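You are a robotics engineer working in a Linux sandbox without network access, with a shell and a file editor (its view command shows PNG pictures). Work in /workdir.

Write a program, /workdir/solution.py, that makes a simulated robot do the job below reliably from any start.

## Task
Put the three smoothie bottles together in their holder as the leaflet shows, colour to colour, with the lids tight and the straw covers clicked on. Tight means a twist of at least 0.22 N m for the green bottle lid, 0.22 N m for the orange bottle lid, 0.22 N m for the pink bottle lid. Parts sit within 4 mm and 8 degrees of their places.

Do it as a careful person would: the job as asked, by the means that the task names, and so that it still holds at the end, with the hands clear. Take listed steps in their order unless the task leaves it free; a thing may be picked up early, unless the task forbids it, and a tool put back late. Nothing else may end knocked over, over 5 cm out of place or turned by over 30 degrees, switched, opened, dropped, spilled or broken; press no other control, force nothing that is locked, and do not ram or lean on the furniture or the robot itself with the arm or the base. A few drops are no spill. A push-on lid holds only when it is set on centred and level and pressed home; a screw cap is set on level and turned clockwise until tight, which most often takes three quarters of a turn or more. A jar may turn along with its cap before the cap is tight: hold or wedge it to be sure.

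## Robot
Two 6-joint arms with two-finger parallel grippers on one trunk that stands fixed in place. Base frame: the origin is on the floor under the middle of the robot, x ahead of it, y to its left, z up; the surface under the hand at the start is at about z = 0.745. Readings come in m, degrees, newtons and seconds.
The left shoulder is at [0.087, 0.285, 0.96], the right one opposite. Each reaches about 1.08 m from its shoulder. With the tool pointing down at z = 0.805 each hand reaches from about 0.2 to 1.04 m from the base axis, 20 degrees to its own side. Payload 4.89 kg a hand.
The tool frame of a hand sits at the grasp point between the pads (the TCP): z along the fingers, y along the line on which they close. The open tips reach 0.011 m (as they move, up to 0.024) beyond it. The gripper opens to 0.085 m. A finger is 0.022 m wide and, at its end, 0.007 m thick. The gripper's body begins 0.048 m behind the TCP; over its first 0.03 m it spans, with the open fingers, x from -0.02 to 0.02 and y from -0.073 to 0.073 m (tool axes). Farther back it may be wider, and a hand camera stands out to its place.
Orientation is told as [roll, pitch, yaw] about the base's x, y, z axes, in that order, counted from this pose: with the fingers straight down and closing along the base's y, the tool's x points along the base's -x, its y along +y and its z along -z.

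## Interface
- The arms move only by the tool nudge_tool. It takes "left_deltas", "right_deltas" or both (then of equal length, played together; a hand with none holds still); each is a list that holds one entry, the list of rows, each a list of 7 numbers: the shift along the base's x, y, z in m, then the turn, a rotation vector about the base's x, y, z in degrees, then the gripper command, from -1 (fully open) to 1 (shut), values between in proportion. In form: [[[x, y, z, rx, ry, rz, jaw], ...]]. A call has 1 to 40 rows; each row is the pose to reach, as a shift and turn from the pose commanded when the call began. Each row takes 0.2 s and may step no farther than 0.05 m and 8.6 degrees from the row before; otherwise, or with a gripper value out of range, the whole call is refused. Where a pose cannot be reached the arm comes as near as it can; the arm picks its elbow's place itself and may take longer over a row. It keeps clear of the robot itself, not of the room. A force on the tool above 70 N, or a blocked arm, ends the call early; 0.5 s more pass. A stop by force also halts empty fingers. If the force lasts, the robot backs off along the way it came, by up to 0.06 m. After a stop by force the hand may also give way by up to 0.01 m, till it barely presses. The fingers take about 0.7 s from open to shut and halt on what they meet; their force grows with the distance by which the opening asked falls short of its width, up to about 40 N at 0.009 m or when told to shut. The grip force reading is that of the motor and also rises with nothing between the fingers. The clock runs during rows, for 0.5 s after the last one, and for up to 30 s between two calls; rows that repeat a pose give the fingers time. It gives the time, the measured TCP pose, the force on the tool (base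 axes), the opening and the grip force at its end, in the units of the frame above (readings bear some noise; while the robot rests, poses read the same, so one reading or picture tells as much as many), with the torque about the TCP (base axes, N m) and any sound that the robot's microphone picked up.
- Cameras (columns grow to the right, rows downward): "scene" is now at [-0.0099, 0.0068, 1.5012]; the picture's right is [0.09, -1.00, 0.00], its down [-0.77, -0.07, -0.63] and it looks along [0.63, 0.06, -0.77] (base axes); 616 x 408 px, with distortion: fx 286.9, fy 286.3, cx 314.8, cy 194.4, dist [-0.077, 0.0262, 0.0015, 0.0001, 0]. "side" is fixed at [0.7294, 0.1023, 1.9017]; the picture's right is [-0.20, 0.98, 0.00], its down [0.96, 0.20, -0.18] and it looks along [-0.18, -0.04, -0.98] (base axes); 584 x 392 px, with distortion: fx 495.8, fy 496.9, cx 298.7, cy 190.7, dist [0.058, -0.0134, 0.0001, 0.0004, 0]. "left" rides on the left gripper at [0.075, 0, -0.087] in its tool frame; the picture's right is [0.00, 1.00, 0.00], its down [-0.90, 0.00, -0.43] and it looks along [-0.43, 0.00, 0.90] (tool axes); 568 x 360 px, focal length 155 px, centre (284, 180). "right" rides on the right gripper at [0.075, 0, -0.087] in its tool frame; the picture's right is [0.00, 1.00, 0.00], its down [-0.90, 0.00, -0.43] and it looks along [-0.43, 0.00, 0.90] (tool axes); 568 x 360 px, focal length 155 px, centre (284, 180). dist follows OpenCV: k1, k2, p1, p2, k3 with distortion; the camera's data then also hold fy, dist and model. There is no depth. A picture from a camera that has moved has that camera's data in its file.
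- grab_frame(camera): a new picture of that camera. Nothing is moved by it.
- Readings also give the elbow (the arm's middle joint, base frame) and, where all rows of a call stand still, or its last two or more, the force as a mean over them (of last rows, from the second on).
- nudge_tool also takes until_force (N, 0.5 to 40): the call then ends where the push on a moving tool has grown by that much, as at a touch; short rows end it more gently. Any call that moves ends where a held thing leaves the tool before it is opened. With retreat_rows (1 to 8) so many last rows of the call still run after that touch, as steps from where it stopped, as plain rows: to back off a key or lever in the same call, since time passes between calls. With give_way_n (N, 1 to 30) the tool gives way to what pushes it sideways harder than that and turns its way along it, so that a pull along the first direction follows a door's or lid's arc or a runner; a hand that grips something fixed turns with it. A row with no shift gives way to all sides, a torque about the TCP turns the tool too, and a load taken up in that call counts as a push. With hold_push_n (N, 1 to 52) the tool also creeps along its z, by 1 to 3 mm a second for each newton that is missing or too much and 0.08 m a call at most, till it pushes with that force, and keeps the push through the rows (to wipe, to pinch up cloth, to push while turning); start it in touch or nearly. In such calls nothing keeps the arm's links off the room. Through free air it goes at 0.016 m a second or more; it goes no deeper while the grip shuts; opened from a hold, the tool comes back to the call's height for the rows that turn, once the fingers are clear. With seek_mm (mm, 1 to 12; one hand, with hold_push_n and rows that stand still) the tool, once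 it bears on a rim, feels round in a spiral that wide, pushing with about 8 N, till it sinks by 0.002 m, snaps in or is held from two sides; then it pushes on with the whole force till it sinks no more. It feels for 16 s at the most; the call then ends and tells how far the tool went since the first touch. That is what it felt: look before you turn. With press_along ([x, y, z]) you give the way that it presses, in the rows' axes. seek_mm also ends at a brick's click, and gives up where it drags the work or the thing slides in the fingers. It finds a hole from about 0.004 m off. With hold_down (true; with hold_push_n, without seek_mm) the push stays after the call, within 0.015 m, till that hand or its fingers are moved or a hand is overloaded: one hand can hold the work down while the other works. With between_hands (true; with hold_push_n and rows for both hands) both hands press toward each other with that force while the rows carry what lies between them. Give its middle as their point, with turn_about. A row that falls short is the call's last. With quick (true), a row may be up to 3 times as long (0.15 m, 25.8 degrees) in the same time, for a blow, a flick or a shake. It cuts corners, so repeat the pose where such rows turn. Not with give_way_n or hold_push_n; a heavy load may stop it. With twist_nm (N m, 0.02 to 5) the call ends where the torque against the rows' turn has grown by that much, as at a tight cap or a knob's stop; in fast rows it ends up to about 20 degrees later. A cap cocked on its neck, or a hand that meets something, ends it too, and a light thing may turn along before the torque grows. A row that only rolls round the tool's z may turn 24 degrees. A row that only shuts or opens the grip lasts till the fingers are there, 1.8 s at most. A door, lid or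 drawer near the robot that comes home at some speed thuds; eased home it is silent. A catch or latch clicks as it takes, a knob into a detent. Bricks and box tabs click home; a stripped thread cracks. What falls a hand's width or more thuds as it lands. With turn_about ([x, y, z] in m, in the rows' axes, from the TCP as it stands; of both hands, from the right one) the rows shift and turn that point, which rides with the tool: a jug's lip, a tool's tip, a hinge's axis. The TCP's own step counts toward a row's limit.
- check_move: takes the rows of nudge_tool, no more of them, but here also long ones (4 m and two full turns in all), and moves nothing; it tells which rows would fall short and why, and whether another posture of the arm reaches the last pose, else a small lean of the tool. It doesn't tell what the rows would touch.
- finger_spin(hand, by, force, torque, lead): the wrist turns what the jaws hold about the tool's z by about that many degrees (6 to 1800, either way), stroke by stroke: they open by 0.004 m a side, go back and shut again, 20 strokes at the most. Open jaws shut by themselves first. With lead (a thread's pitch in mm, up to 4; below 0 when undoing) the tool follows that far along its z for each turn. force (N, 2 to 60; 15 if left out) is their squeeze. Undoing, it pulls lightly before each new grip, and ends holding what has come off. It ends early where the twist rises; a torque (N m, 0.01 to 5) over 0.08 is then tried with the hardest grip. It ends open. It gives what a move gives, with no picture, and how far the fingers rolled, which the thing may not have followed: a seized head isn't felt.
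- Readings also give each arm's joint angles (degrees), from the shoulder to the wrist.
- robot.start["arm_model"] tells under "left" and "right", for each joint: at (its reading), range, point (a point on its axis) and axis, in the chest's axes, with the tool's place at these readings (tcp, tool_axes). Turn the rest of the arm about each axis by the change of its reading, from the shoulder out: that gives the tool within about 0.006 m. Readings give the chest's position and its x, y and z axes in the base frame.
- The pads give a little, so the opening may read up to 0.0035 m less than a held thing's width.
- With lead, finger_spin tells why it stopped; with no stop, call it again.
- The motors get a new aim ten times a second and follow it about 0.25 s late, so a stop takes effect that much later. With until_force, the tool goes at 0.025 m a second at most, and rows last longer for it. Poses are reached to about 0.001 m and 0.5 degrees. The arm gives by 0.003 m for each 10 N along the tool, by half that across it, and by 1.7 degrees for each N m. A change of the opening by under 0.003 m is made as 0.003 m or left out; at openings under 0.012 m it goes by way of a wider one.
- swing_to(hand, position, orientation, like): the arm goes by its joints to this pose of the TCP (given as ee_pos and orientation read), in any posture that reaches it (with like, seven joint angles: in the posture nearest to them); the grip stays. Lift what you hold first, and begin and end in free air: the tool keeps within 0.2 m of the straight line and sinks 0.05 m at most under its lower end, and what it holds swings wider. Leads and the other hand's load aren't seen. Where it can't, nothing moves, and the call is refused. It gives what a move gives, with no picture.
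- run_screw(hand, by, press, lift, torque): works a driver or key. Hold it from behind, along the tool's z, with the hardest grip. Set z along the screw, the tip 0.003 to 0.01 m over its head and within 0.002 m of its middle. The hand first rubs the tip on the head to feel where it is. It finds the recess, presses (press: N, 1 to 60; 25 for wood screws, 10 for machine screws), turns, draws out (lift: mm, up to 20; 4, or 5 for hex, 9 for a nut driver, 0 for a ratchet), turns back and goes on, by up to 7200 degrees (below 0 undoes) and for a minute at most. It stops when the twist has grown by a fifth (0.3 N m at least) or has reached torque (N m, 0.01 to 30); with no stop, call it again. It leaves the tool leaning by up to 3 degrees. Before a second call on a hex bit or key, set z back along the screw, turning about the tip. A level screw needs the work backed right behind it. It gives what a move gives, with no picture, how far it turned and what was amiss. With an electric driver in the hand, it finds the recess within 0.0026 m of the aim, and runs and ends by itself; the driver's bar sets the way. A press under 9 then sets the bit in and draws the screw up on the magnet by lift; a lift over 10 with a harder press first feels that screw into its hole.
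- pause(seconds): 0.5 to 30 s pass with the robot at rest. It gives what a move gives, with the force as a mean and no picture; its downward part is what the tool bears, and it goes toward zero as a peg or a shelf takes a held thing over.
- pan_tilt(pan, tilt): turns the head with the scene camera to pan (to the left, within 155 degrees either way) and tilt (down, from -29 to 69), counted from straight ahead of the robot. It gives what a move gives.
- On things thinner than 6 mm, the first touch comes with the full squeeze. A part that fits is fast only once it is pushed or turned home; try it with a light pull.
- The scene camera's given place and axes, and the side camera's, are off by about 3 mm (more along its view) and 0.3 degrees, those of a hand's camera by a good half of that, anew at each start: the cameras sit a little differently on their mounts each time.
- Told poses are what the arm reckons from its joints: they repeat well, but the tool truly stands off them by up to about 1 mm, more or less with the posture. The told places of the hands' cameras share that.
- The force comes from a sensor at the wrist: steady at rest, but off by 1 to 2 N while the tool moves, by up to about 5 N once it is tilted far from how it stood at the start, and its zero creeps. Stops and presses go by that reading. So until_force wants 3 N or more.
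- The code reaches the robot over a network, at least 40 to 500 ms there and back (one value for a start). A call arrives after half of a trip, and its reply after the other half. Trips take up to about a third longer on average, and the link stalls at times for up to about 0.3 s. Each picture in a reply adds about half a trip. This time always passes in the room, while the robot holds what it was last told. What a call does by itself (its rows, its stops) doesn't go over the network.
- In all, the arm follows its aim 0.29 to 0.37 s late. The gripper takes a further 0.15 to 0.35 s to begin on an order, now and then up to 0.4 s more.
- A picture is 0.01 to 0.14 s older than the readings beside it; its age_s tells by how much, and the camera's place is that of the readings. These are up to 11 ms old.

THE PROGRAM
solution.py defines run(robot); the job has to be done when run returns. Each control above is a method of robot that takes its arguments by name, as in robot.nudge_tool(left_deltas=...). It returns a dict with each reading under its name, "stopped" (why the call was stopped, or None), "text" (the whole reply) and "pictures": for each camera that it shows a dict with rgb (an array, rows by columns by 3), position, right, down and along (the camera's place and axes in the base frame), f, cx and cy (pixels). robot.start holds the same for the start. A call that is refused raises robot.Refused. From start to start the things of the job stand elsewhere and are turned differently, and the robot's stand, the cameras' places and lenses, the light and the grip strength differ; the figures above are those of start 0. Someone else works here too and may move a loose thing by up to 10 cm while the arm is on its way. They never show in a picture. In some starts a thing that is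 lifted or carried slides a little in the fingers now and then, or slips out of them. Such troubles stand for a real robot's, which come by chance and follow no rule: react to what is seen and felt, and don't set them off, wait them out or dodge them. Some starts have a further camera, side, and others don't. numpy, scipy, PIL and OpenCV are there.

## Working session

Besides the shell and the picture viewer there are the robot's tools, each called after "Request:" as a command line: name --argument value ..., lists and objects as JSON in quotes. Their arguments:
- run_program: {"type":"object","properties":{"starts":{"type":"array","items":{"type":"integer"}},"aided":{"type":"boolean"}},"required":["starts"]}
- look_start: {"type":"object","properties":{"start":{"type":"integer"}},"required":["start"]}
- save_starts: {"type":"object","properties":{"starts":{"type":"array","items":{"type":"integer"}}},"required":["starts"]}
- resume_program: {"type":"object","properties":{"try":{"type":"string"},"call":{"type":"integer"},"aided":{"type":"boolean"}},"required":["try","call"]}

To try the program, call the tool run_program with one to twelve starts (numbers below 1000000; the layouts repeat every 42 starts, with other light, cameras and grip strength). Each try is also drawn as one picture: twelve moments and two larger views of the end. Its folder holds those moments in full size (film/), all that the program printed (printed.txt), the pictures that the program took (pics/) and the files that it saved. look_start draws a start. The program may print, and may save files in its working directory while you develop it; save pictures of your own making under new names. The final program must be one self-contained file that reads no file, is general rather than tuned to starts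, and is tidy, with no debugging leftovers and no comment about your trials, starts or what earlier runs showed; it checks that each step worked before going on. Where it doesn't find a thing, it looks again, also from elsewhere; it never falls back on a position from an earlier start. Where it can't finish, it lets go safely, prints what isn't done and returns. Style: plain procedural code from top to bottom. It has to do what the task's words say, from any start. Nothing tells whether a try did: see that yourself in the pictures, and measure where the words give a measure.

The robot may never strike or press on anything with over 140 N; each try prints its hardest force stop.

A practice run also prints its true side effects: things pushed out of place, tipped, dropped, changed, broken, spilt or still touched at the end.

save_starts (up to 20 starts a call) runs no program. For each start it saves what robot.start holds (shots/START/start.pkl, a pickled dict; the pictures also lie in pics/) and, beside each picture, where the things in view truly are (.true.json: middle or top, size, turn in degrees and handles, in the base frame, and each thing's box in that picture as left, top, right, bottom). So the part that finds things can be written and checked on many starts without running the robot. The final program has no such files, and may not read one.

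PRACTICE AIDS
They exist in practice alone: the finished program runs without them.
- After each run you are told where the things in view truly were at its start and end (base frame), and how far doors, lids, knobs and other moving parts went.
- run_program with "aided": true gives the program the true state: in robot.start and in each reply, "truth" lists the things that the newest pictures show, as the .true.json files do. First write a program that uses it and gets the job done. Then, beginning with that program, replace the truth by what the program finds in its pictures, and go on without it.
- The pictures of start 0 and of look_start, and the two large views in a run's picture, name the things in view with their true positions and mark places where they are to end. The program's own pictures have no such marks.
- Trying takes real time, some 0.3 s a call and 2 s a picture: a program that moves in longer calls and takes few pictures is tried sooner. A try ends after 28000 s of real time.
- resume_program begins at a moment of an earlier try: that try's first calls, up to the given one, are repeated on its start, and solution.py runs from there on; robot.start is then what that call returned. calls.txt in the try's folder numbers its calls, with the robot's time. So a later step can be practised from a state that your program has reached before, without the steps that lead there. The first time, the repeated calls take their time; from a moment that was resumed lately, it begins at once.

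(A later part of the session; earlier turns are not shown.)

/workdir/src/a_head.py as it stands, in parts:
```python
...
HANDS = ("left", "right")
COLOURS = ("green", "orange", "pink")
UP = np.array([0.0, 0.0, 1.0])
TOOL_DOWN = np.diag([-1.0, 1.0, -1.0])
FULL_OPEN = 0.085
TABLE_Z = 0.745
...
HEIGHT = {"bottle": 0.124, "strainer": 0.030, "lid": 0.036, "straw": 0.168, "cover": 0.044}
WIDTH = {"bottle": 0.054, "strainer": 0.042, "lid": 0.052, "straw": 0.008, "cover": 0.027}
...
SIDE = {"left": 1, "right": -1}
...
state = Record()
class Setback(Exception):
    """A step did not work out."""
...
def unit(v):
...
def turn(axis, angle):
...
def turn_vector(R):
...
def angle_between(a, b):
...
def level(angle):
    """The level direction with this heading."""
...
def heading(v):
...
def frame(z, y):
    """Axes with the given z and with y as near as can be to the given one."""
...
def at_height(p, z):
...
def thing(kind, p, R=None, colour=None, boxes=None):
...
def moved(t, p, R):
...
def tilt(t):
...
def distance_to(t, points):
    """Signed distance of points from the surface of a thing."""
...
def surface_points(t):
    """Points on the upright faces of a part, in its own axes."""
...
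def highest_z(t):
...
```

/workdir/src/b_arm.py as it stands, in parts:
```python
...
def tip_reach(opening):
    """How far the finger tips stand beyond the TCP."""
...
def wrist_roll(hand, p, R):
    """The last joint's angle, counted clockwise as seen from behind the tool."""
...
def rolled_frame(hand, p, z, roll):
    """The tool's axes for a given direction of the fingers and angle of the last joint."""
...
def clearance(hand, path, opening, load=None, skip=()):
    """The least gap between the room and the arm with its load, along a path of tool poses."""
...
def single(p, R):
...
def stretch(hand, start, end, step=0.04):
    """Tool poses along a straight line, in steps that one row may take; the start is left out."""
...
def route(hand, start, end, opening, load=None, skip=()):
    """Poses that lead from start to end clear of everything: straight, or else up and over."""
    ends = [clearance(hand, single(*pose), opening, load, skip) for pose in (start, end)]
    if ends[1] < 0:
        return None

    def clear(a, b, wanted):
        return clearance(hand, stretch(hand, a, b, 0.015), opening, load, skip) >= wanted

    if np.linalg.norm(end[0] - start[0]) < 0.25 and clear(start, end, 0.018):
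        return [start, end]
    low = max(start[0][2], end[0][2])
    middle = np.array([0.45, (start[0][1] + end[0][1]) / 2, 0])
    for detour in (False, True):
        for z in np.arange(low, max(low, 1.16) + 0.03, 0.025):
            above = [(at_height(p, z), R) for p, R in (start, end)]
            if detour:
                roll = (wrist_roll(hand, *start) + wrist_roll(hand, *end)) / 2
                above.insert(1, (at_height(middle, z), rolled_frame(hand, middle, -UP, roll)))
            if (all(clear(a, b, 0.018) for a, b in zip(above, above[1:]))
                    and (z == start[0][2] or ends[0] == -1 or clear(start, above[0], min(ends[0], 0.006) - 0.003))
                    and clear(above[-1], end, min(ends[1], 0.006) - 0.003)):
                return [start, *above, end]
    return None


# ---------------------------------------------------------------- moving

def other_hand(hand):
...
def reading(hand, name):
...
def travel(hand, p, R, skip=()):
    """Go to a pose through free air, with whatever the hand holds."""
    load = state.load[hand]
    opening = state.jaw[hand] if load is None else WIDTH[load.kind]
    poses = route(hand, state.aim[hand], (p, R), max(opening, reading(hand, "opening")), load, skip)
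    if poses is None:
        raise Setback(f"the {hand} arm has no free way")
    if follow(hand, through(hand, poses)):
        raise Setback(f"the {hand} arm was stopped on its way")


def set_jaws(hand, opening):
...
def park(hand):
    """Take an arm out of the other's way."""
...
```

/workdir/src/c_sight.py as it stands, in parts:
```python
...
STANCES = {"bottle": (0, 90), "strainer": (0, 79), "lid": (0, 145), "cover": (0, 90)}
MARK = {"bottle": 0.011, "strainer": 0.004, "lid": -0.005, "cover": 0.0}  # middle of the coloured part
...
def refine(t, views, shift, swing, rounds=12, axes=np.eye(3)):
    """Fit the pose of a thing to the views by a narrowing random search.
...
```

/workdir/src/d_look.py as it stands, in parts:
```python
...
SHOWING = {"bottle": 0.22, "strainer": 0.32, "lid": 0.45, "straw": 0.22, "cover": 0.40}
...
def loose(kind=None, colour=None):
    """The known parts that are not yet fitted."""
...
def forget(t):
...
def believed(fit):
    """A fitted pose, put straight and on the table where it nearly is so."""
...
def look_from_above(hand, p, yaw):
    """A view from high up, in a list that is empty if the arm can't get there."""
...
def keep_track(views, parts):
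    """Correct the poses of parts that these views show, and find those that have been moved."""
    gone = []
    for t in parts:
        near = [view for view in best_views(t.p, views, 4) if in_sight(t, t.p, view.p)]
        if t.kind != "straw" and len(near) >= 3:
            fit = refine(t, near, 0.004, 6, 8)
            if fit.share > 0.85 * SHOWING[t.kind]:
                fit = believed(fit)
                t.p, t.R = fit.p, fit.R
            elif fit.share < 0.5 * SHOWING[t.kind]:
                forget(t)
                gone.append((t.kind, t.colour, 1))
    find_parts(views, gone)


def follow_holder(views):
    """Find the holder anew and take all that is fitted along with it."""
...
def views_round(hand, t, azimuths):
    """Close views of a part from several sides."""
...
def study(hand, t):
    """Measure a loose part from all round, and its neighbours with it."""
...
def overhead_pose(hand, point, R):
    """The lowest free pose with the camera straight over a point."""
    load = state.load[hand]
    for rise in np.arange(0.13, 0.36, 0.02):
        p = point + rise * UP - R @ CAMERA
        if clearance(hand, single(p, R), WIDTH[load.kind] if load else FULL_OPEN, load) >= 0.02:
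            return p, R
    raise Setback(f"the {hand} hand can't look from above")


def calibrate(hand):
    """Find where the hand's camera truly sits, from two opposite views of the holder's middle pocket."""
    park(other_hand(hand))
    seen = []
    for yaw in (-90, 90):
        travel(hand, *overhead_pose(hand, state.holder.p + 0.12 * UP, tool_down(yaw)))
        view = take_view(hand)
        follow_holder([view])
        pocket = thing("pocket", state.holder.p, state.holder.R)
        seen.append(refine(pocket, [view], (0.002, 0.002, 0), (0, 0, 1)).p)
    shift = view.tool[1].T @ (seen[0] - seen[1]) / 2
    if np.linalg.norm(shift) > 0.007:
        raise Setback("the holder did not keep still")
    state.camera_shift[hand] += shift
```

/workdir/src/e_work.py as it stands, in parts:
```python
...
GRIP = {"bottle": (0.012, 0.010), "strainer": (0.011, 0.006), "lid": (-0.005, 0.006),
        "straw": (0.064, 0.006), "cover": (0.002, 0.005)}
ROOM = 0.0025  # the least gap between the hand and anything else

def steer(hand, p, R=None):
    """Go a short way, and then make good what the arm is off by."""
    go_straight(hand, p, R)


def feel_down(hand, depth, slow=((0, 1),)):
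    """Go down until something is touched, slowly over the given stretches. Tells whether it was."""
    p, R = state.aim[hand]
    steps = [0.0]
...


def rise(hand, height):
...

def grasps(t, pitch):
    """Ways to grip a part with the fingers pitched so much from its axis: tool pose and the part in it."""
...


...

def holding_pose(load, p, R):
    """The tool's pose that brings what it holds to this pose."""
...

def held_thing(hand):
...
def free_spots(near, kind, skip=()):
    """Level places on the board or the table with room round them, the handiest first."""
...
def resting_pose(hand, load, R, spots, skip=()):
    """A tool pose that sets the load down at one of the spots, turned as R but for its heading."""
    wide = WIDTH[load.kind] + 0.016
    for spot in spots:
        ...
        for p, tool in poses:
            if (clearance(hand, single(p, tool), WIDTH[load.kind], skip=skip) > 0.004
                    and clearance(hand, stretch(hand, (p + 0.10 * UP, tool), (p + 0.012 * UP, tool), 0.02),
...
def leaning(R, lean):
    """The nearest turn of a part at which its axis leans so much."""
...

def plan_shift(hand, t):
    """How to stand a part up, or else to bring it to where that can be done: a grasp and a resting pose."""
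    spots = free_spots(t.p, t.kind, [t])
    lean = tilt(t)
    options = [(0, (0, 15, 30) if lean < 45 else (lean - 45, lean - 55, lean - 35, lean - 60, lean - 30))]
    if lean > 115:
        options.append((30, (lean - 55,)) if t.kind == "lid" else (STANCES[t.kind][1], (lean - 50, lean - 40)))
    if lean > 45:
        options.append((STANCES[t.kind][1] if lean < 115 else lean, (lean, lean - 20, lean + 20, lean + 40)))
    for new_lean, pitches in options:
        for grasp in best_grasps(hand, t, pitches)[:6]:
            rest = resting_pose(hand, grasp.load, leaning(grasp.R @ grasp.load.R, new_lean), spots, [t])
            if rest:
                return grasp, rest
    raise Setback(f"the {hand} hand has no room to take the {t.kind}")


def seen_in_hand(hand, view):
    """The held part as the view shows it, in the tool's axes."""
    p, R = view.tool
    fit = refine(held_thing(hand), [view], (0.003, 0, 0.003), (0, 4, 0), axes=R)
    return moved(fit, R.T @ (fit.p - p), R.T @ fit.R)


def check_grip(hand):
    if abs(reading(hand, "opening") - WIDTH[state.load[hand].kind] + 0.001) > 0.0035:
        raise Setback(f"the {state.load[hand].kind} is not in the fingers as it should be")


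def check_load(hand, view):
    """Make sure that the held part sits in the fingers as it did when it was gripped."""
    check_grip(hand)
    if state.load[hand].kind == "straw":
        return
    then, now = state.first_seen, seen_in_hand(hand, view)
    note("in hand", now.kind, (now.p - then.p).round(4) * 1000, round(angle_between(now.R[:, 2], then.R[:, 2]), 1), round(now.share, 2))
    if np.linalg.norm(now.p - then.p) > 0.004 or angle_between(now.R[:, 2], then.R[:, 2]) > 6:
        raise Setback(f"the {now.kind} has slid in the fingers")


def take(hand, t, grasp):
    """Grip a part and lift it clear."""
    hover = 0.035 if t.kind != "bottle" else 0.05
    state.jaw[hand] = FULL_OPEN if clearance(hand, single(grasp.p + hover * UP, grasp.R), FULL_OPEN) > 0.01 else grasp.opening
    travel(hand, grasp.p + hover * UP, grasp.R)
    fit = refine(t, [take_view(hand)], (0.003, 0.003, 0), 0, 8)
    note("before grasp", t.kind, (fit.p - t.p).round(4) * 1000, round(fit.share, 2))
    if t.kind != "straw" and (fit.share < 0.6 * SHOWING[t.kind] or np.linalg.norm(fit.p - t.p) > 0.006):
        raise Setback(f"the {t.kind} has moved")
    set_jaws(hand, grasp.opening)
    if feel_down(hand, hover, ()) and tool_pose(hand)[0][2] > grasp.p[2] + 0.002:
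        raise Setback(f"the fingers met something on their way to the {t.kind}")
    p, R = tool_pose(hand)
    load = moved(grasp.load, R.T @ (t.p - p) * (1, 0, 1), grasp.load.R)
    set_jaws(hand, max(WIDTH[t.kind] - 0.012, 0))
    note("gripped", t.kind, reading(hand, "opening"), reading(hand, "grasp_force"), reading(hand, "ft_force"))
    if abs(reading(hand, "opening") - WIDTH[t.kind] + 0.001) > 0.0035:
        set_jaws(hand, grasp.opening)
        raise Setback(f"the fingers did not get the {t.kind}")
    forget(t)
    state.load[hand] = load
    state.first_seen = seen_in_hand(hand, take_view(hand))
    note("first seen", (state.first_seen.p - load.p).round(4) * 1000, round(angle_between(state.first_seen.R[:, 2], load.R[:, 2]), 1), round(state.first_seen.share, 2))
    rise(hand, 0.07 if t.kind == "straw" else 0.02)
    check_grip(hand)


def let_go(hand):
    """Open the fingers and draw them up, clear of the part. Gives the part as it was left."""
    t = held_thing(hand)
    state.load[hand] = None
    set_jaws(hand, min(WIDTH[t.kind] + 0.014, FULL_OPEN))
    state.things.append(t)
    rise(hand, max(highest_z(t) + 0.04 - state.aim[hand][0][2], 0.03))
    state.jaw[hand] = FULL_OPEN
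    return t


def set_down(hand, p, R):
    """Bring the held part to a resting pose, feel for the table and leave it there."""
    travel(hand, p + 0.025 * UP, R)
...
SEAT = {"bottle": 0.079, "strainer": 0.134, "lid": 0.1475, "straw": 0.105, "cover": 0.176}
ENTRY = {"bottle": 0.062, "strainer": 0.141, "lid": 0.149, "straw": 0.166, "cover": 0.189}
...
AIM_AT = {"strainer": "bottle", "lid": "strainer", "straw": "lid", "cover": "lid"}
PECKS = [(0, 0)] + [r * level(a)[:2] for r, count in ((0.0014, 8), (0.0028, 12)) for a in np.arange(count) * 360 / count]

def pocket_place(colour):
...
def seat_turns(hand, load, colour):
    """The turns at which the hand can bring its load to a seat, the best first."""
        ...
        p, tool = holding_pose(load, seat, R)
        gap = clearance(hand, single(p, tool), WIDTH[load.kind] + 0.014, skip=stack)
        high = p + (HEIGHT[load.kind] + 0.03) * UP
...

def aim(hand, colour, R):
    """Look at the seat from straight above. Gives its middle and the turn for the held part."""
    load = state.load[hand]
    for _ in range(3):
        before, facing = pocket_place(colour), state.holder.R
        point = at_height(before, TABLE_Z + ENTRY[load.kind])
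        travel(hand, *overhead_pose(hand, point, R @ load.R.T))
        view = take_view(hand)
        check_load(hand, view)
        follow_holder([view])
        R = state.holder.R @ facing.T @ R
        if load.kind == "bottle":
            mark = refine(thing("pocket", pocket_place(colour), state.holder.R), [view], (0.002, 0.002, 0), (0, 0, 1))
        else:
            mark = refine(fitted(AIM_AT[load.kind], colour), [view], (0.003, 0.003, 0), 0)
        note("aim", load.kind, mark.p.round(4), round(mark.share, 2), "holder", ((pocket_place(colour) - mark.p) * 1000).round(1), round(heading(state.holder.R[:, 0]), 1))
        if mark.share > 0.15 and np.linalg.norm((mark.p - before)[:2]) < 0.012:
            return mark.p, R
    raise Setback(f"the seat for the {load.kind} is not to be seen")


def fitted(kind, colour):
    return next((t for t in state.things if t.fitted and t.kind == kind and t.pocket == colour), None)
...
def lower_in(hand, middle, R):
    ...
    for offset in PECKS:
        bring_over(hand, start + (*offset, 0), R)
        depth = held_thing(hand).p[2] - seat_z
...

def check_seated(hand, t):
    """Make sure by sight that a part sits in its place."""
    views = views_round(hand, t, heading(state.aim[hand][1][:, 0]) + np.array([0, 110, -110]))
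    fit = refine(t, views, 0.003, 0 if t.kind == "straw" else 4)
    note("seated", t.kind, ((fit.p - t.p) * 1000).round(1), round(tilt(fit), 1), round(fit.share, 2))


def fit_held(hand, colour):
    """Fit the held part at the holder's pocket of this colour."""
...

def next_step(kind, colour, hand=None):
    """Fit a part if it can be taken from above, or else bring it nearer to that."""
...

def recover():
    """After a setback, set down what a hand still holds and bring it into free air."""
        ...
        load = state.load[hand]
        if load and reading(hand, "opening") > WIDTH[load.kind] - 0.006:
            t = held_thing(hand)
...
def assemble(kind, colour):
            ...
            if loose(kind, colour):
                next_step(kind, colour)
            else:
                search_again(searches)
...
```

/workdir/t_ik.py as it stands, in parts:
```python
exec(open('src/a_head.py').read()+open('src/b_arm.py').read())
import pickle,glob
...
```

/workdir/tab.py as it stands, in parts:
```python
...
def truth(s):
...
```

View /workdir/v/a.jpg

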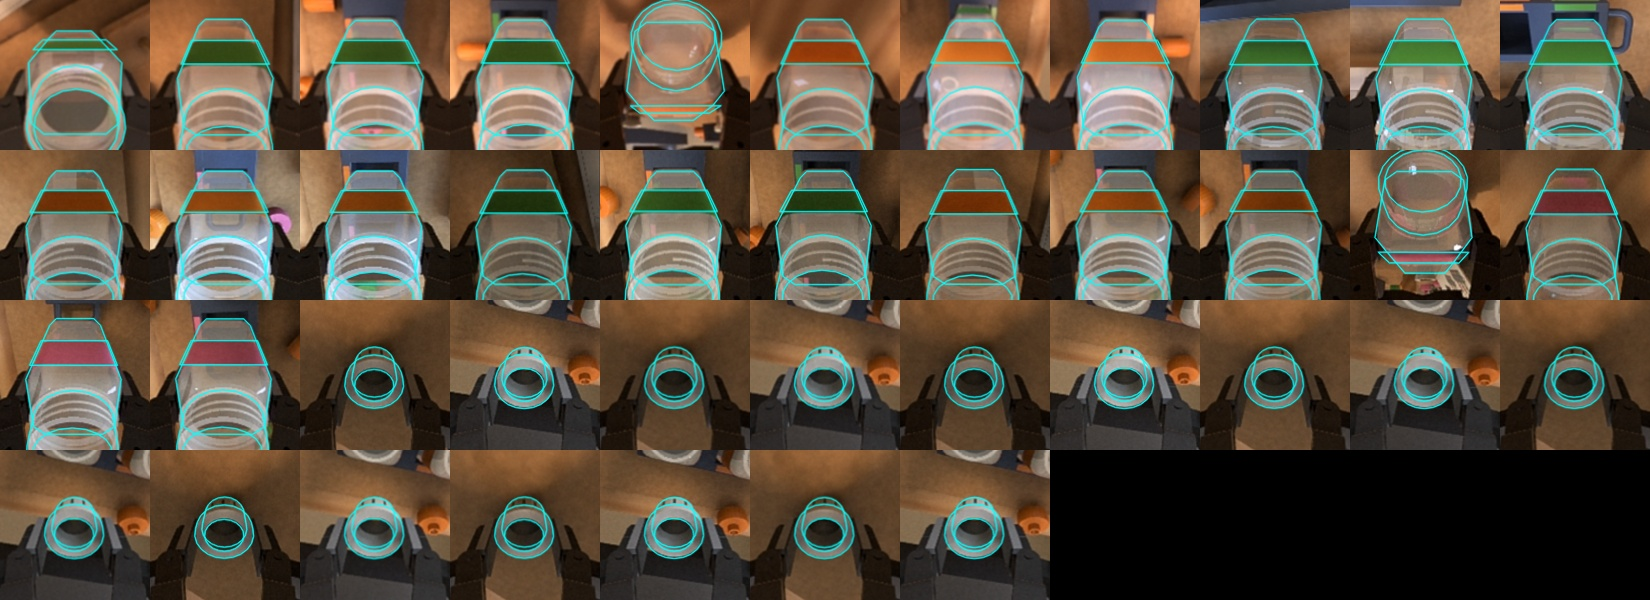

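```bash
cd /workdir; python - <<'E'
s=open('src/b_arm.py').read()
a=s.index('    if np.linalg.norm(end[0] - start[0]) < 0.25 and'); b=s.index('# ---------------------------------------------------------------- moving')
s=s[:a]+'''    wanted = 0.018 if load is None else 0.028
    if np.linalg.norm(end[0] - start[0]) < 0.25 and clear(start, end, 0.018):
        return [start, end]
    middle = np.array([0.45, (start[0][1] + end[0][1]) / 2, 0])
    for detour in (False, True):
        for z in np.arange(min(start[0][2], end[0][2]), 1.19, 0.025):
            above = [(at_height(p, max(p[2], z)), R) for p, R in (start, end)]
            if detour:
                roll = (wrist_roll(hand, *start) + wrist_roll(hand, *end)) / 2
                above.insert(1, (at_height(middle, z), rolled_frame(hand, middle, -UP, roll)))
            if (all(clear(a, b, wanted) for a, b in zip(above, above[1:]))
                    and (ends[0] < 0 or clear(start, above[0], min(ends[0], 0.006) - 0.003))
                    and clear(above[-1], end, min(ends[1], 0.006) - 0.003)):
                return [start, *above, end]
    return None


'''+s[b:]
s=s.replace("opening = state.jaw[hand] if load is None else WIDTH[load.kind]\n    poses = route(hand, state.aim[hand], (p, R), max(opening, reading(hand, \"opening\")), load, skip)",
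 "opening = load.width if load else state.jaw[hand]\n    poses = route(hand, state.aim[hand], (p, R), opening, load, skip)")
open('src/b_arm.py','w').write(s)

s=open('src/e_work.py').read()
a=s.index('def steer('); b=s.index('def feel_down(')
s=s[:a]+s[b:]
a=s.index('def grasps('); b=s.index('def holding_pose(')
s=s[:a]+'''def grasp_at(t, point, beyond, z, y, width):
    R = frame(z, y)
    p = point + (beyond - tip_reach(width)) * z
    part = frame(t.R[:, 2], y) if width == WIDTH[t.kind] else t.R
    load = moved(t, R.T @ (t.p - p), R.T @ part)
    load.width = width
    return Record(p=p, R=R, load=load)


def side_grasps(t, pitches, shifts=(0,)):
    """Grasps across a part's axis, with the fingers pitched from that axis and shifted along it."""
    axis = t.R[:, 2]
    if t.kind == "bottle":
        closings = [y for y in t.R.T[:2] if abs(y[2]) < 0.4]
    elif tilt(t) < 8:
        closings = [level(a) for a in range(0, 180, 15)]
    else:
        swings = (0, -30, 30, -60, 60, 90) if tilt(t) < 35 else (0, -15, 15)
        closings = [turn(axis, a) @ unit(np.cross(UP, axis)) for a in swings]
    along, beyond = GRIP[t.kind]
    for y in closings:
        upper = np.cross(y, axis) * (1 if np.cross(y, axis)[2] >= 0 else -1)
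        for pitch in np.radians(pitches):
            z = -axis * np.cos(pitch) - upper * np.sin(pitch)
            for shift in shifts if z[2] < -0.45 else ():
                for side in (1, -1):
                    yield grasp_at(t, t.p + (along + shift) * axis, beyond, z, side * y, WIDTH[t.kind])


def end_grasps(t):
    """Grasps on the two ends of a short part that lies."""
    axis = t.R[:, 2]
    for lean in (0, 20, -20, 40, -40) if HEIGHT[t.kind] < 0.06 else ():
        for side in (1, -1):
            yield grasp_at(t, t.p, 0.004, turn(axis, lean) @ frame(axis, UP)[:, 1] * -1, side * axis, HEIGHT[t.kind])


def with_room(hand, t, grasps):
    """The grasps that the hand has room for, the best first."""
    found = []
    for grasp in grasps:
        p, R, width = grasp.p, grasp.R, grasp.load.width
        shut = clearance(hand, single(p, R), width, skip=[t])
        for spare in (0.016, 0.008) if shut >= ROOM else ():
            way_in = stretch(hand, (p + 0.07 * UP, R), (p, R), 0.01)
            gap = min(shut, clearance(hand, way_in, width + spare, skip=[t]))
            if gap >= ROOM and clearance(hand, way_in, width + spare) > 0.002:
                grasp.opening = width + spare
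                grasp.worth = (min(gap, 0.008) + 0.3 * spare - 0.01 * abs(R[2, 1])
                               - 0.00005 * angle_between(R[:, 2], -UP) - 0.00005 * angle_between(grasp.load.R[:, 2], -UP)
                               - 0.00001 * abs(wrist_roll(hand, p, R) - wrist_roll(hand, *state.aim[hand])))
                found.append(grasp)
                break
    return sorted(found, key=lambda grasp: -grasp.worth)


'''+s[b:]
s=s.replace("wide = WIDTH[load.kind] + 0.016","wide = load.width + 0.016").replace("single(p, tool), WIDTH[load.kind], skip=skip) > 0.004","single(p, tool), load.width, skip=skip) > 0.004")
a=s.index('def plan_shift('); b=s.index('def take(')
s=s[:a]+'''def plan_shift(hand, t):
    """A grasp and a resting pose that stand a part up, or else bring it to where that can be done."""
    spots = free_spots(t.p, t.kind, [t])
    lean, lying = tilt(t), STANCES[t.kind][1]
    pitches = (0, 15, -15, 30, -30) if lean < 45 else lean - np.array([30, 38, 45, 52, 60])
    options = [(0, side_grasps(t, pitches))]
    if lean > 115:
        options.append((30 if t.kind == "lid" else lying, side_grasps(t, lean - np.array([40, 50, 58]))))
    if lean > 45:
        new_lean = lying if lean < 115 else lean
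        shifts = (0, -0.03, -0.055) if t.kind == "bottle" else (0, 0.01, -0.01) if t.kind == "cover" else (0,)
        options += [(new_lean, side_grasps(t, lean + np.array([-20, 0, 20, 40]), shifts)), (new_lean, end_grasps(t))]
    for new_lean, grasps in options:
        for grasp in with_room(hand, t, grasps)[:8]:
            rest = resting_pose(hand, grasp.load, leaning(grasp.R @ grasp.load.R, new_lean), spots, [t])
            if rest:
                return grasp, rest
    return None


def seen_in_hand(hand, view):
    """The held part as the view shows it, in the tool's axes."""
    t = held_thing(hand)
    p, R = view.tool
    fit = refine(t, [view], (0.003, 0, 0), (0, 4, 0), axes=frame(t.p - view.p, R[:, 1]))
    return moved(fit, R.T @ (fit.p - p), R.T @ fit.R)


def check_grip(hand):
    load = state.load[hand]
    if abs(reading(hand, "opening") - load.width + 0.001) > 0.0035:
        raise Setback(f"the {load.kind} is not in the fingers as it should be")


def check_load(hand, view):
    """Make sure that the held part sits in the fingers as it did when it was gripped."""
    check_grip(hand)
    if state.load[hand].kind == "straw":
        return
    then, now = state.first_seen, seen_in_hand(hand, view)
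    slide = np.linalg.norm(now.p - then.p + MARK[now.kind] * (now.R[:, 2] - then.R[:, 2]))
    swing = angle_between(now.R[:, 2], then.R[:, 2])
    note("in hand", now.kind, round(slide * 1000, 1), round(swing, 1), round(now.share, 2))
    if slide > 0.0023 or swing > 6:
        raise Setback(f"the {now.kind} has slid in the fingers")


'''+s[b:]
a=s.index('def take('); b=s.index('def set_down(')
s=s[:a]+'''def take(hand, t, grasp):
    """Grip a part and lift it clear."""
    hover = grasp.p + (0.05 if t.kind == "bottle" else 0.035) * UP
    roomy = clearance(hand, stretch(hand, (hover + 0.1 * UP, grasp.R), (hover, grasp.R), 0.01), FULL_OPEN) > 0.008
    state.jaw[hand] = FULL_OPEN if roomy else grasp.opening
    travel(hand, hover, grasp.R)
    fit = refine(t, [take_view(hand)], (0.003, 0.003, 0), 0, 8)
    note("before grasp", t.kind, (fit.p - t.p).round(4) * 1000, round(fit.share, 2), "lean", round(angle_between(grasp.R[:, 2], -UP)), grasp.opening)
    if t.kind != "straw" and (fit.share < 0.5 * SHOWING[t.kind] or np.linalg.norm(fit.p - t.p) > 0.007):
        raise Setback(f"the {t.kind} has moved")
    set_jaws(hand, grasp.opening)
    if feel_down(hand, hover[2] - grasp.p[2], ()) and tool_pose(hand)[0][2] > grasp.p[2] + 0.002:
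        raise Setback(f"the fingers met something on their way to the {t.kind}")
    set_jaws(hand, max(grasp.load.width - 0.012, 0))
    note("gripped", t.kind, reading(hand, "opening"), reading(hand, "grasp_force"), reading(hand, "ft_force"))
    if abs(reading(hand, "opening") - grasp.load.width + 0.001) > 0.0035:
        set_jaws(hand, grasp.opening)
        raise Setback(f"the fingers did not get the {t.kind}")
    p, R = tool_pose(hand)
    slant = turn((0, 1, 0), turn_vector(R.T @ grasp.R)[1])
    offset = R.T @ (t.p - p)
    offset[1] = grasp.load.p[1]
    state.load[hand] = moved(grasp.load, offset, slant @ grasp.load.R)
    forget(t)
    state.first_seen = seen_in_hand(hand, take_view(hand))
    rise(hand, 0.07 if t.kind == "straw" else 0.02)
    check_grip(hand)


def let_go(hand):
    """Open the fingers and draw them up, clear of the part. Gives the part as it was left."""
    t = held_thing(hand)
    state.load[hand] = None
    set_jaws(hand, t.width + 0.014)
    state.things.append(t)
    rise(hand, max(highest_z(t) + 0.04 - state.aim[hand][0][2], 0.03))
    state.jaw[hand] = FULL_OPEN
    return t


'''+s[b:]
s=s.replace('''PECKS = [(0, 0)] + [r * level(a)[:2] for r, count in ((0.0014, 8), (0.0028, 12)) for a in np.arange(count) * 360 / count]''',
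'''PECKS = [0 * UP] + [r * level(a) for r in (0.0014, 0.0028) for a in (0, 180, 90, 270, 45, 225, 135, 315)]''')
s=s.replace("start + (*offset, 0), R)","start + R @ offset, R)")
s=s.replace("clearance(hand, single(p, tool), WIDTH[load.kind] + 0.014, skip=stack)","clearance(hand, single(p, tool), load.width + 0.014, skip=stack)")
a=s.index('def aim('); b=s.index('def fitted(')
s=s[:a]+'''def aim(hand, colour, R):
    """Look at the seat from straight above. Gives its middle and the turn for the held part."""
    load = state.load[hand]
    for _ in range(3):
        holder = state.holder
        mark = thing("pocket", pocket_place(colour), holder.R) if load.kind == "bottle" else fitted(AIM_AT[load.kind], colour)
        travel(hand, *overhead_pose(hand, at_height(mark.p, TABLE_Z + ENTRY[load.kind]), R @ load.R.T))
        view = take_view(hand)
        check_load(hand, view)
        fit = refine(mark, [view], (0.003, 0.003, 0), (0, 0, 1) if load.kind == "bottle" else 0)
        note("aim", load.kind, fit.p.round(4), round(fit.share, 2), ((fit.p - mark.p) * 1000).round(1), round(heading(fit.R[:, 0]) - heading(mark.R[:, 0]), 1))
        if fit.share > 0.18 and np.linalg.norm(fit.p - mark.p) < 0.005:
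            return fit.p, fit.R @ mark.R.T @ R
        facing = holder.R
        follow_holder([view for shift in (-0.06, 0.06) for view in look_from_above(hand, holder.p + (0, shift, 0), 0)])
        R = holder.R @ facing.T @ R
    raise Setback(f"the seat for the {load.kind} is not to be seen")


'''+s[b:]
a=s.index('def check_seated('); b=s.index('def fit_held(')
s=s[:a]+'''def check_seated(hand, t):
    """Make sure by sight that a part sits in its place."""
    set_jaws(hand, FULL_OPEN)
    fit = refine(t, [take_view(hand)], (0.003, 0.003, 0), 0 if t.kind == "straw" else (3, 3, 0))
    note("seated", t.kind, ((fit.p - t.p) * 1000).round(1), round(tilt(fit), 1), round(fit.share, 2))


'''+s[b:]
a=s.index('def next_step('); b=s.index('def recover(')
s=s[:a]+'''def plan_fit(hand, t, colour):
    """A grasp from above with which a standing part can be fitted."""
    for grasp in with_room(hand, t, side_grasps(t, (0,)))[:2] if tilt(t) < 8 else ():
        if seat_turns(hand, grasp.load, colour):
            return grasp
    return None


def next_step(t, colour):
    """Fit a part if it can be taken from above, or else bring it nearer to that."""
    for hand in HANDS if 2 * t.p[1] + pocket_place(colour)[1] > 0 else HANDS[::-1]:
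        park(other_hand(hand))
        study(hand, t)
        note("studied", t.kind, colour, hand, t.p.round(4), round(tilt(t)), round(t.share, 2))
        grasp = plan_fit(hand, t, colour)
        if grasp:
            take(hand, t, grasp)
            return fit_held(hand, colour)
        plan = plan_shift(hand, t)
        if plan:
            take(hand, t, plan[0])
            return set_down(hand, *plan[1])
    raise Setback(f"there is no room to take the {t.kind}")


'''+s[b:]
s=s.replace('''        if load and reading(hand, "opening") > WIDTH[load.kind] - 0.006:''','''        if load and reading(hand, "opening") > load.width - 0.005:''')
s=s.replace("next_step(kind, colour)\n","next_step(min(loose(kind, colour), key=lambda t: np.linalg.norm(t.p - pocket_place(colour))), colour)\n")
open('src/e_work.py','w').write(s)
s=open('src/d_look.py').read()
s=s.replace("WIDTH[load.kind] if load else FULL_OPEN, load) >= 0.02","load.width if load else FULL_OPEN, load) >= 0.03").replace("np.arange(0.13, 0.36, 0.02)","np.arange(0.13, 0.38, 0.01)")
s=s.replace("    t.p, t.R = fit.p, fit.R\n    state.things.append(t)","    t.p, t.R, t.share = fit.p, fit.R, fit.share\n    state.things.append(t)")
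s=s.replace('''        follow_holder([view])
        pocket = thing("pocket", state.holder.p, state.holder.R)
        seen.append(refine(pocket, [view], (0.002, 0.002, 0), (0, 0, 1)).p)
''','''        views.append(view)
        follow_holder(views)
        pocket = thing("pocket", state.holder.p, state.holder.R)
        seen.append(refine(pocket, [view], (0.002, 0.002, 0), (0, 0, 1)).p)
''').replace("    seen = []\n","    views, seen = [], []\n")
s=s.replace("    state.camera_shift[hand] += shift","    state.camera_shift[hand] += shift\n    note('calibrated', hand, (shift * 1000).round(1), np.mean(seen, 0).round(4), state.holder.p.round(4), round(heading(state.holder.R[:, 0]), 2))")
open('src/d_look.py','w').write(s)
E
cat > t6.py <<'E'
# offline planner test on all layouts, random headings
import os; os.environ['OMP_NUM_THREADS']='1'; os.environ['OPENBLAS_NUM_THREADS']='1'
import sys,time,collections; from tab import truth
for n in ('a_head','b_arm','c_sight','d_look','e_work'): exec(compile(open(f'/workdir/src/{n}.py').read(),n,'exec'))
def note(*a): pass
def kind_of(n): return 'cover' if 'cover' in n else 'lid' if 'lid' in n else 'bottle' if 'smoothie' in n else 'strainer' if 'insert' in n else 'straw' if 'steel' in n else None
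def follow(hand,path,**k): state.aim[hand]=path[0][-1],path[1][-1]; return False
def tool_pose(hand): return state.aim[hand]
def take_view(hand): return 1
seed=int(sys.argv[1]); C=collections.Counter()
for s in map(int,sys.argv[2:]):
    rng=np.random.default_rng(s+100*seed); T=truth(s); H=at_height(np.mean([t['centre'] for t in T if 'steel' in t['name']],0)-[.145,0,0],0)
    state.aim={h:(np.array([.42,SIDE[h]*.52,1.1]),TOOL_DOWN) for h in HANDS}; state.load={h:None for h in HANDS}; state.jaw={h:FULL_OPEN for h in HANDS}
    state.holder=thing('holder',H+[0,0,.782]); state.board=thing('board',H+[.045,0,.751])
    base=[thing("mount", (0.02, 0, 0.78)),state.holder,state.board,thing('stand',H+[.145,0,.7795]),thing("wall", H+(0,-0.88, 1)),thing("wall", H+(0.70,0,1), turn(UP, 90))]
    parts=[]
    for t in T:
        k=kind_of(t['name'])
        if not k: continue
        c=t['name'].split()[0]; c=c if c in COLOURS else None
        best=None
        for i in range(60):
            o=thing(k,t['centre'],turn(UP,t['yaw'] if t['tilt']==0 else rng.uniform(0,360))@turn((0,1,0),t['tilt']),c)
            P=surface_points(o)@o.R.T+o.p; pen=min(distance_to(b,P).min() for b in base+parts) if k!='straw' else 0
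            if best is None or pen>best[0]: best=pen,o
            if pen>-.001: break
        parts.append(best[1])
    lf=[t for t in T if 'leaflet' in t['name']]
    for i in range(200):
        L=thing('leaflet',lf[0]['centre'],turn(UP,lf[0]['yaw']+90)) if lf else thing('leaflet',H+[rng.uniform(.33,.37),rng.uniform(-.1,.1),.8775],turn(UP,rng.uniform(-6,6)))
        if min(distance_to(L,surface_points(o)@o.R.T+o.p).min() for o in parts)>.012: break
    state.things=base+[L]+parts; t0=time.time(); out=[]
    for kind in HEIGHT:
        for colour in COLOURS:
            t=min(loose(kind,colour),key=lambda t:np.linalg.norm(t.p-pocket_place(colour))); steps=''; p0=t.p-H; tl=tilt(t)
            try:
              for it in range(4):
                for hand in HANDS if 2*t.p[1]+pocket_place(colour)[1]>0 else HANDS[::-1]:
                    park(other_hand(hand)); n=len(views_round(hand,t,(heading(t.R[:,2]) if tilt(t)>45 else 45)+np.arange(4)*90)); C['views%d'%n]+=1
                    g=plan_fit(hand,t,colour); plan=None if g else plan_shift(hand,t)
                    if g or plan: break
                    steps+='x'
                else: raise Setback('no room')
                gg=g or plan[0]; hover=gg.p+.04*UP; state.jaw[hand]=gg.opening; travel(hand,hover,gg.R); forget(t); state.load[hand]=gg.load; state.aim[hand]=gg.p+(.07 if kind=='straw' else .02)*UP,gg.R
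                if g:
                    R=seat_turns(hand,g.load,colour)[0]; pt=at_height(pocket_place(colour),TABLE_Z+ENTRY[kind])
                    travel(hand,*overhead_pose(hand,pt,R@g.load.R.T)); travel(hand,*holding_pose(g.load,pt+(HEIGHT[kind]/2+.023)*UP,R))
                    t=moved(t,at_height(pt,TABLE_Z+SEAT[kind]),R); t.fitted=True; t.pocket=colour; state.things.append(t); state.aim[hand]=at_height(state.aim[hand][0],highest_z(t)+.04),state.aim[hand][1]; state.load[hand]=None; state.jaw[hand]=FULL_OPEN; steps+='F'; break
                travel(hand,plan[1][0]+.025*UP,plan[1][1]); state.aim[hand]=plan[1]; t=believed(held_thing(hand)); state.things.append(t); state.load[hand]=None; state.jaw[hand]=FULL_OPEN
                state.aim[hand]=at_height(state.aim[hand][0],highest_z(t)+.04),state.aim[hand][1]; steps+='S' if tilt(t)<8 else 'R' if gg.load.width==WIDTH[kind] else 'E'
            except Setback as e:
                steps+='!'+str(e); state.load={h:None for h in HANDS}; state.aim={h:(np.array([.42,SIDE[h]*.52,1.1]),TOOL_DOWN) for h in HANDS}
                forget(t); t=moved(t,at_height(pocket_place(colour),TABLE_Z+SEAT[kind]),np.eye(3)); t.fitted=True; t.pocket=colour; state.things.append(t)
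            C[kind+' '+steps]+=1
            if steps not in('F','SF','RSF','ESF'): out.append(f'{kind} {colour} {p0.round(3)} H{H[:2].round(2)} tilt {tl:.0f} {steps}')
    if out: print(s,out,'%.0fs'%(time.time()-t0))
print(sorted(C.items()))
E
(python t6.py 0 $(seq 0 20) > /tmp/o1 2>&1 & python t6.py 0 $(seq 21 41) > /tmp/o2 2>&1; wait; cat /tmp/o1 /tmp/o2)
```

```text
1 ['cover orange [0.087 0.134 0.771] H[0.56 0.12] tilt 90 RRSF'] 5s
2 ['bottle pink [0.288 0.305 0.772] H[ 0.56 -0.08] tilt 90 !the left arm has no free way'] 5s
3 ['cover orange [ 0.12  -0.122  0.77 ] H[0.41 0.07] tilt 90 RRRR'] 5s
7 ['cover orange [ 0.09  -0.066  0.77 ] H[0.56 0.02] tilt 90 xESF', 'cover pink [ 0.191 -0.255  0.77 ] H[0.56 0.02] tilt 90 !the right arm has no free way'] 5s
8 ['cover green [ 0.125 -0.402  0.758] H[0.46 0.07] tilt 90 xx!no room', 'cover orange [ 0.18  -0.045  0.77 ] H[0.46 0.07] tilt 90 xx!no room'] 5s
9 ['cover orange [ 0.182 -0.154  0.771] H[0.46 0.02] tilt 90 RRRR'] 5s
10 ['cover orange [ 0.079 -0.065  0.77 ] H[0.41 0.02] tilt 90 xx!no room'] 5s
11 ['lid orange [-0.135 -0.271  0.77 ] H[ 0.46 -0.03] tilt 17 xSF', 'cover orange [ 0.069 -0.054  0.771] H[ 0.46 -0.03] tilt 90 RRRR'] 6s
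13 ['cover orange [0.095 0.009 0.771] H[ 0.61 -0.03] tilt 90 RRSF'] 5s
15 ['cover green [-0.107 -0.299  0.77 ] H[0.51 0.02] tilt 91 RRRR', 'cover orange [ 0.123 -0.106  0.771] H[0.51 0.02] tilt 90 ERSF'] 5s
16 ['bottle pink [-0.024  0.457  0.772] H[0.46 0.02] tilt 90 RRRR'] 5s
17 ['strainer orange [-0.133  0.341  0.766] H[0.41 0.02] tilt 28 SSSS', 'strainer pink [-0.075  0.34   0.772] H[0.41 0.02] tilt 0 SSSS', 'cover green [-0.011 -0.368  0.77 ] H[0.41 0.02] tilt 90 RRRR'] 7s
18 ['strainer orange [-0.075  0.416  0.764] H[0.41 0.02] tilt 79 RRRR', 'cover green [-0.158 -0.346  0.758] H[0.41 0.02] tilt 89 x!the left arm has no free way', 'cover orange [0.152 0.097 0.77 ] H[0.41 0.02] tilt 90 xx!no room'] 4s
20 ['cover pink [ 0.288 -0.209  0.759] H[0.46 0.02] tilt 90 RRRR'] 6s
[('bottle !the left arm has no free way', 1), ('bottle F', 45), ('bottle RRRR', 1), ('bottle RSF', 5), ('bottle SF', 11), ('cover !the right arm has no free way', 1), ('cover ERSF', 1), ('cover ESF', 1), ('cover RRRR', 6), ('cover RRSF', 2), ('cover RSF', 8), ('cover SF', 38), ('cover x!the left arm has no free way', 1), ('cover xESF', 1), ('cover xx!no room', 4), ('lid F', 39), ('lid SF', 23), ('lid xSF', 1), ('strainer F', 42), ('strainer RRRR', 1), ('strainer SF', 18), ('strainer SSSS', 2), ('straw F', 63), ('views4', 482)]
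21 ['cover pink [ 0.196 -0.207  0.77 ] H[ 0.51 -0.03] tilt 89 !the right arm has no free way'] 5s
22 ['strainer orange [-0.052  0.372  0.772] H[0.41 0.07] tilt 0 SSSS', 'strainer pink [-0.075  0.32   0.772] H[0.41 0.07] tilt 0 SSSS'] 6s
23 ['cover orange [ 0.077 -0.072  0.771] H[0.51 0.07] tilt 90 xRSF'] 5s
28 ['cover pink [ 0.171 -0.18   0.771] H[0.56 0.02] tilt 90 RRRR'] 5s
29 ['strainer orange [-0.134  0.266  0.76 ] H[0.41 0.02] tilt 0 SSSS', 'strainer pink [-0.075  0.26   0.772] H[0.41 0.02] tilt 0 SSSS', 'cover green [-0.039 -0.307  0.77 ] H[0.41 0.02] tilt 90 RRRR'] 7s
31 ['cover orange [ 0.108 -0.003  0.771] H[ 0.61 -0.08] tilt 90 xx!no room', "cover pink [ 0.23  -0.274  0.758] H[ 0.61 -0.08] tilt 90 x!the cover can't be seen from two sides"] 4s
32 ['cover orange [ 0.174 -0.105  0.77 ] H[0.51 0.02] tilt 90 RRRR'] 4s
33 ['cover pink [ 0.196 -0.179  0.77 ] H[ 0.56 -0.03] tilt 91 RRRR'] 6s
34 ['cover orange [0.072 0.015 0.771] H[0.46 0.07] tilt 90 xx!no room'] 4s
35 ['strainer orange [-0.133  0.292  0.765] H[0.46 0.07] tilt 25 xSF'] 6s
36 ['cover pink [ 0.187 -0.159  0.771] H[0.56 0.07] tilt 90 RRRR'] 4s
38 ['cover green [-0.085 -0.357  0.771] H[0.46 0.07] tilt 90 RRRR', 'cover orange [ 0.199 -0.027  0.77 ] H[0.46 0.07] tilt 89 RRRR'] 6s
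39 ['cover pink [ 0.128 -0.195  0.77 ] H[0.61 0.12] tilt 90 RRRR'] 5s
40 ['cover orange [ 0.198 -0.017  0.77 ] H[0.56 0.07] tilt 90 RRSF', 'cover pink [ 0.24  -0.263  0.758] H[0.56 0.07] tilt 90 RRRR'] 5s
41 ['cover orange [ 0.092 -0.04   0.771] H[0.56 0.02] tilt 90 xESF'] 5s
[('bottle F', 47), ('bottle RSF', 2), ('bottle SF', 14), ('cover !the right arm has no free way', 1), ('cover ESF', 7), ('cover RRRR', 9), ('cover RRSF', 1), ('cover RSF', 10), ('cover SF', 30), ("cover x!the cover can't be seen from two sides", 1), ('cover xESF', 1), ('cover xRSF', 1), ('cover xx!no room', 2), ('lid F', 41), ('lid SF', 22), ('strainer F', 49), ('strainer RSF', 2), ('strainer SF', 7), ('strainer SSSS', 4), ('strainer xSF', 1), ('straw F', 63), ('views4', 482)]
```

```bash
cd /workdir && ls && wc -l src/*.py
```

```text
base0.py
build.py
col.py
ds.py
mont.py
pics
rect.py
runs
shots
solution.py
src
start0
sv.py
t1.py
t2.py
t3.py
t4.py
t5.py
t6.py
t_ik.py
tab.py
v
  153 src/a_head.py
  258 src/b_arm.py
  268 src/c_sight.py
  225 src/d_look.py
   70 src/dev_collect.py
   25 src/dev_log.py
  457 src/e_work.py
 1456 total
```

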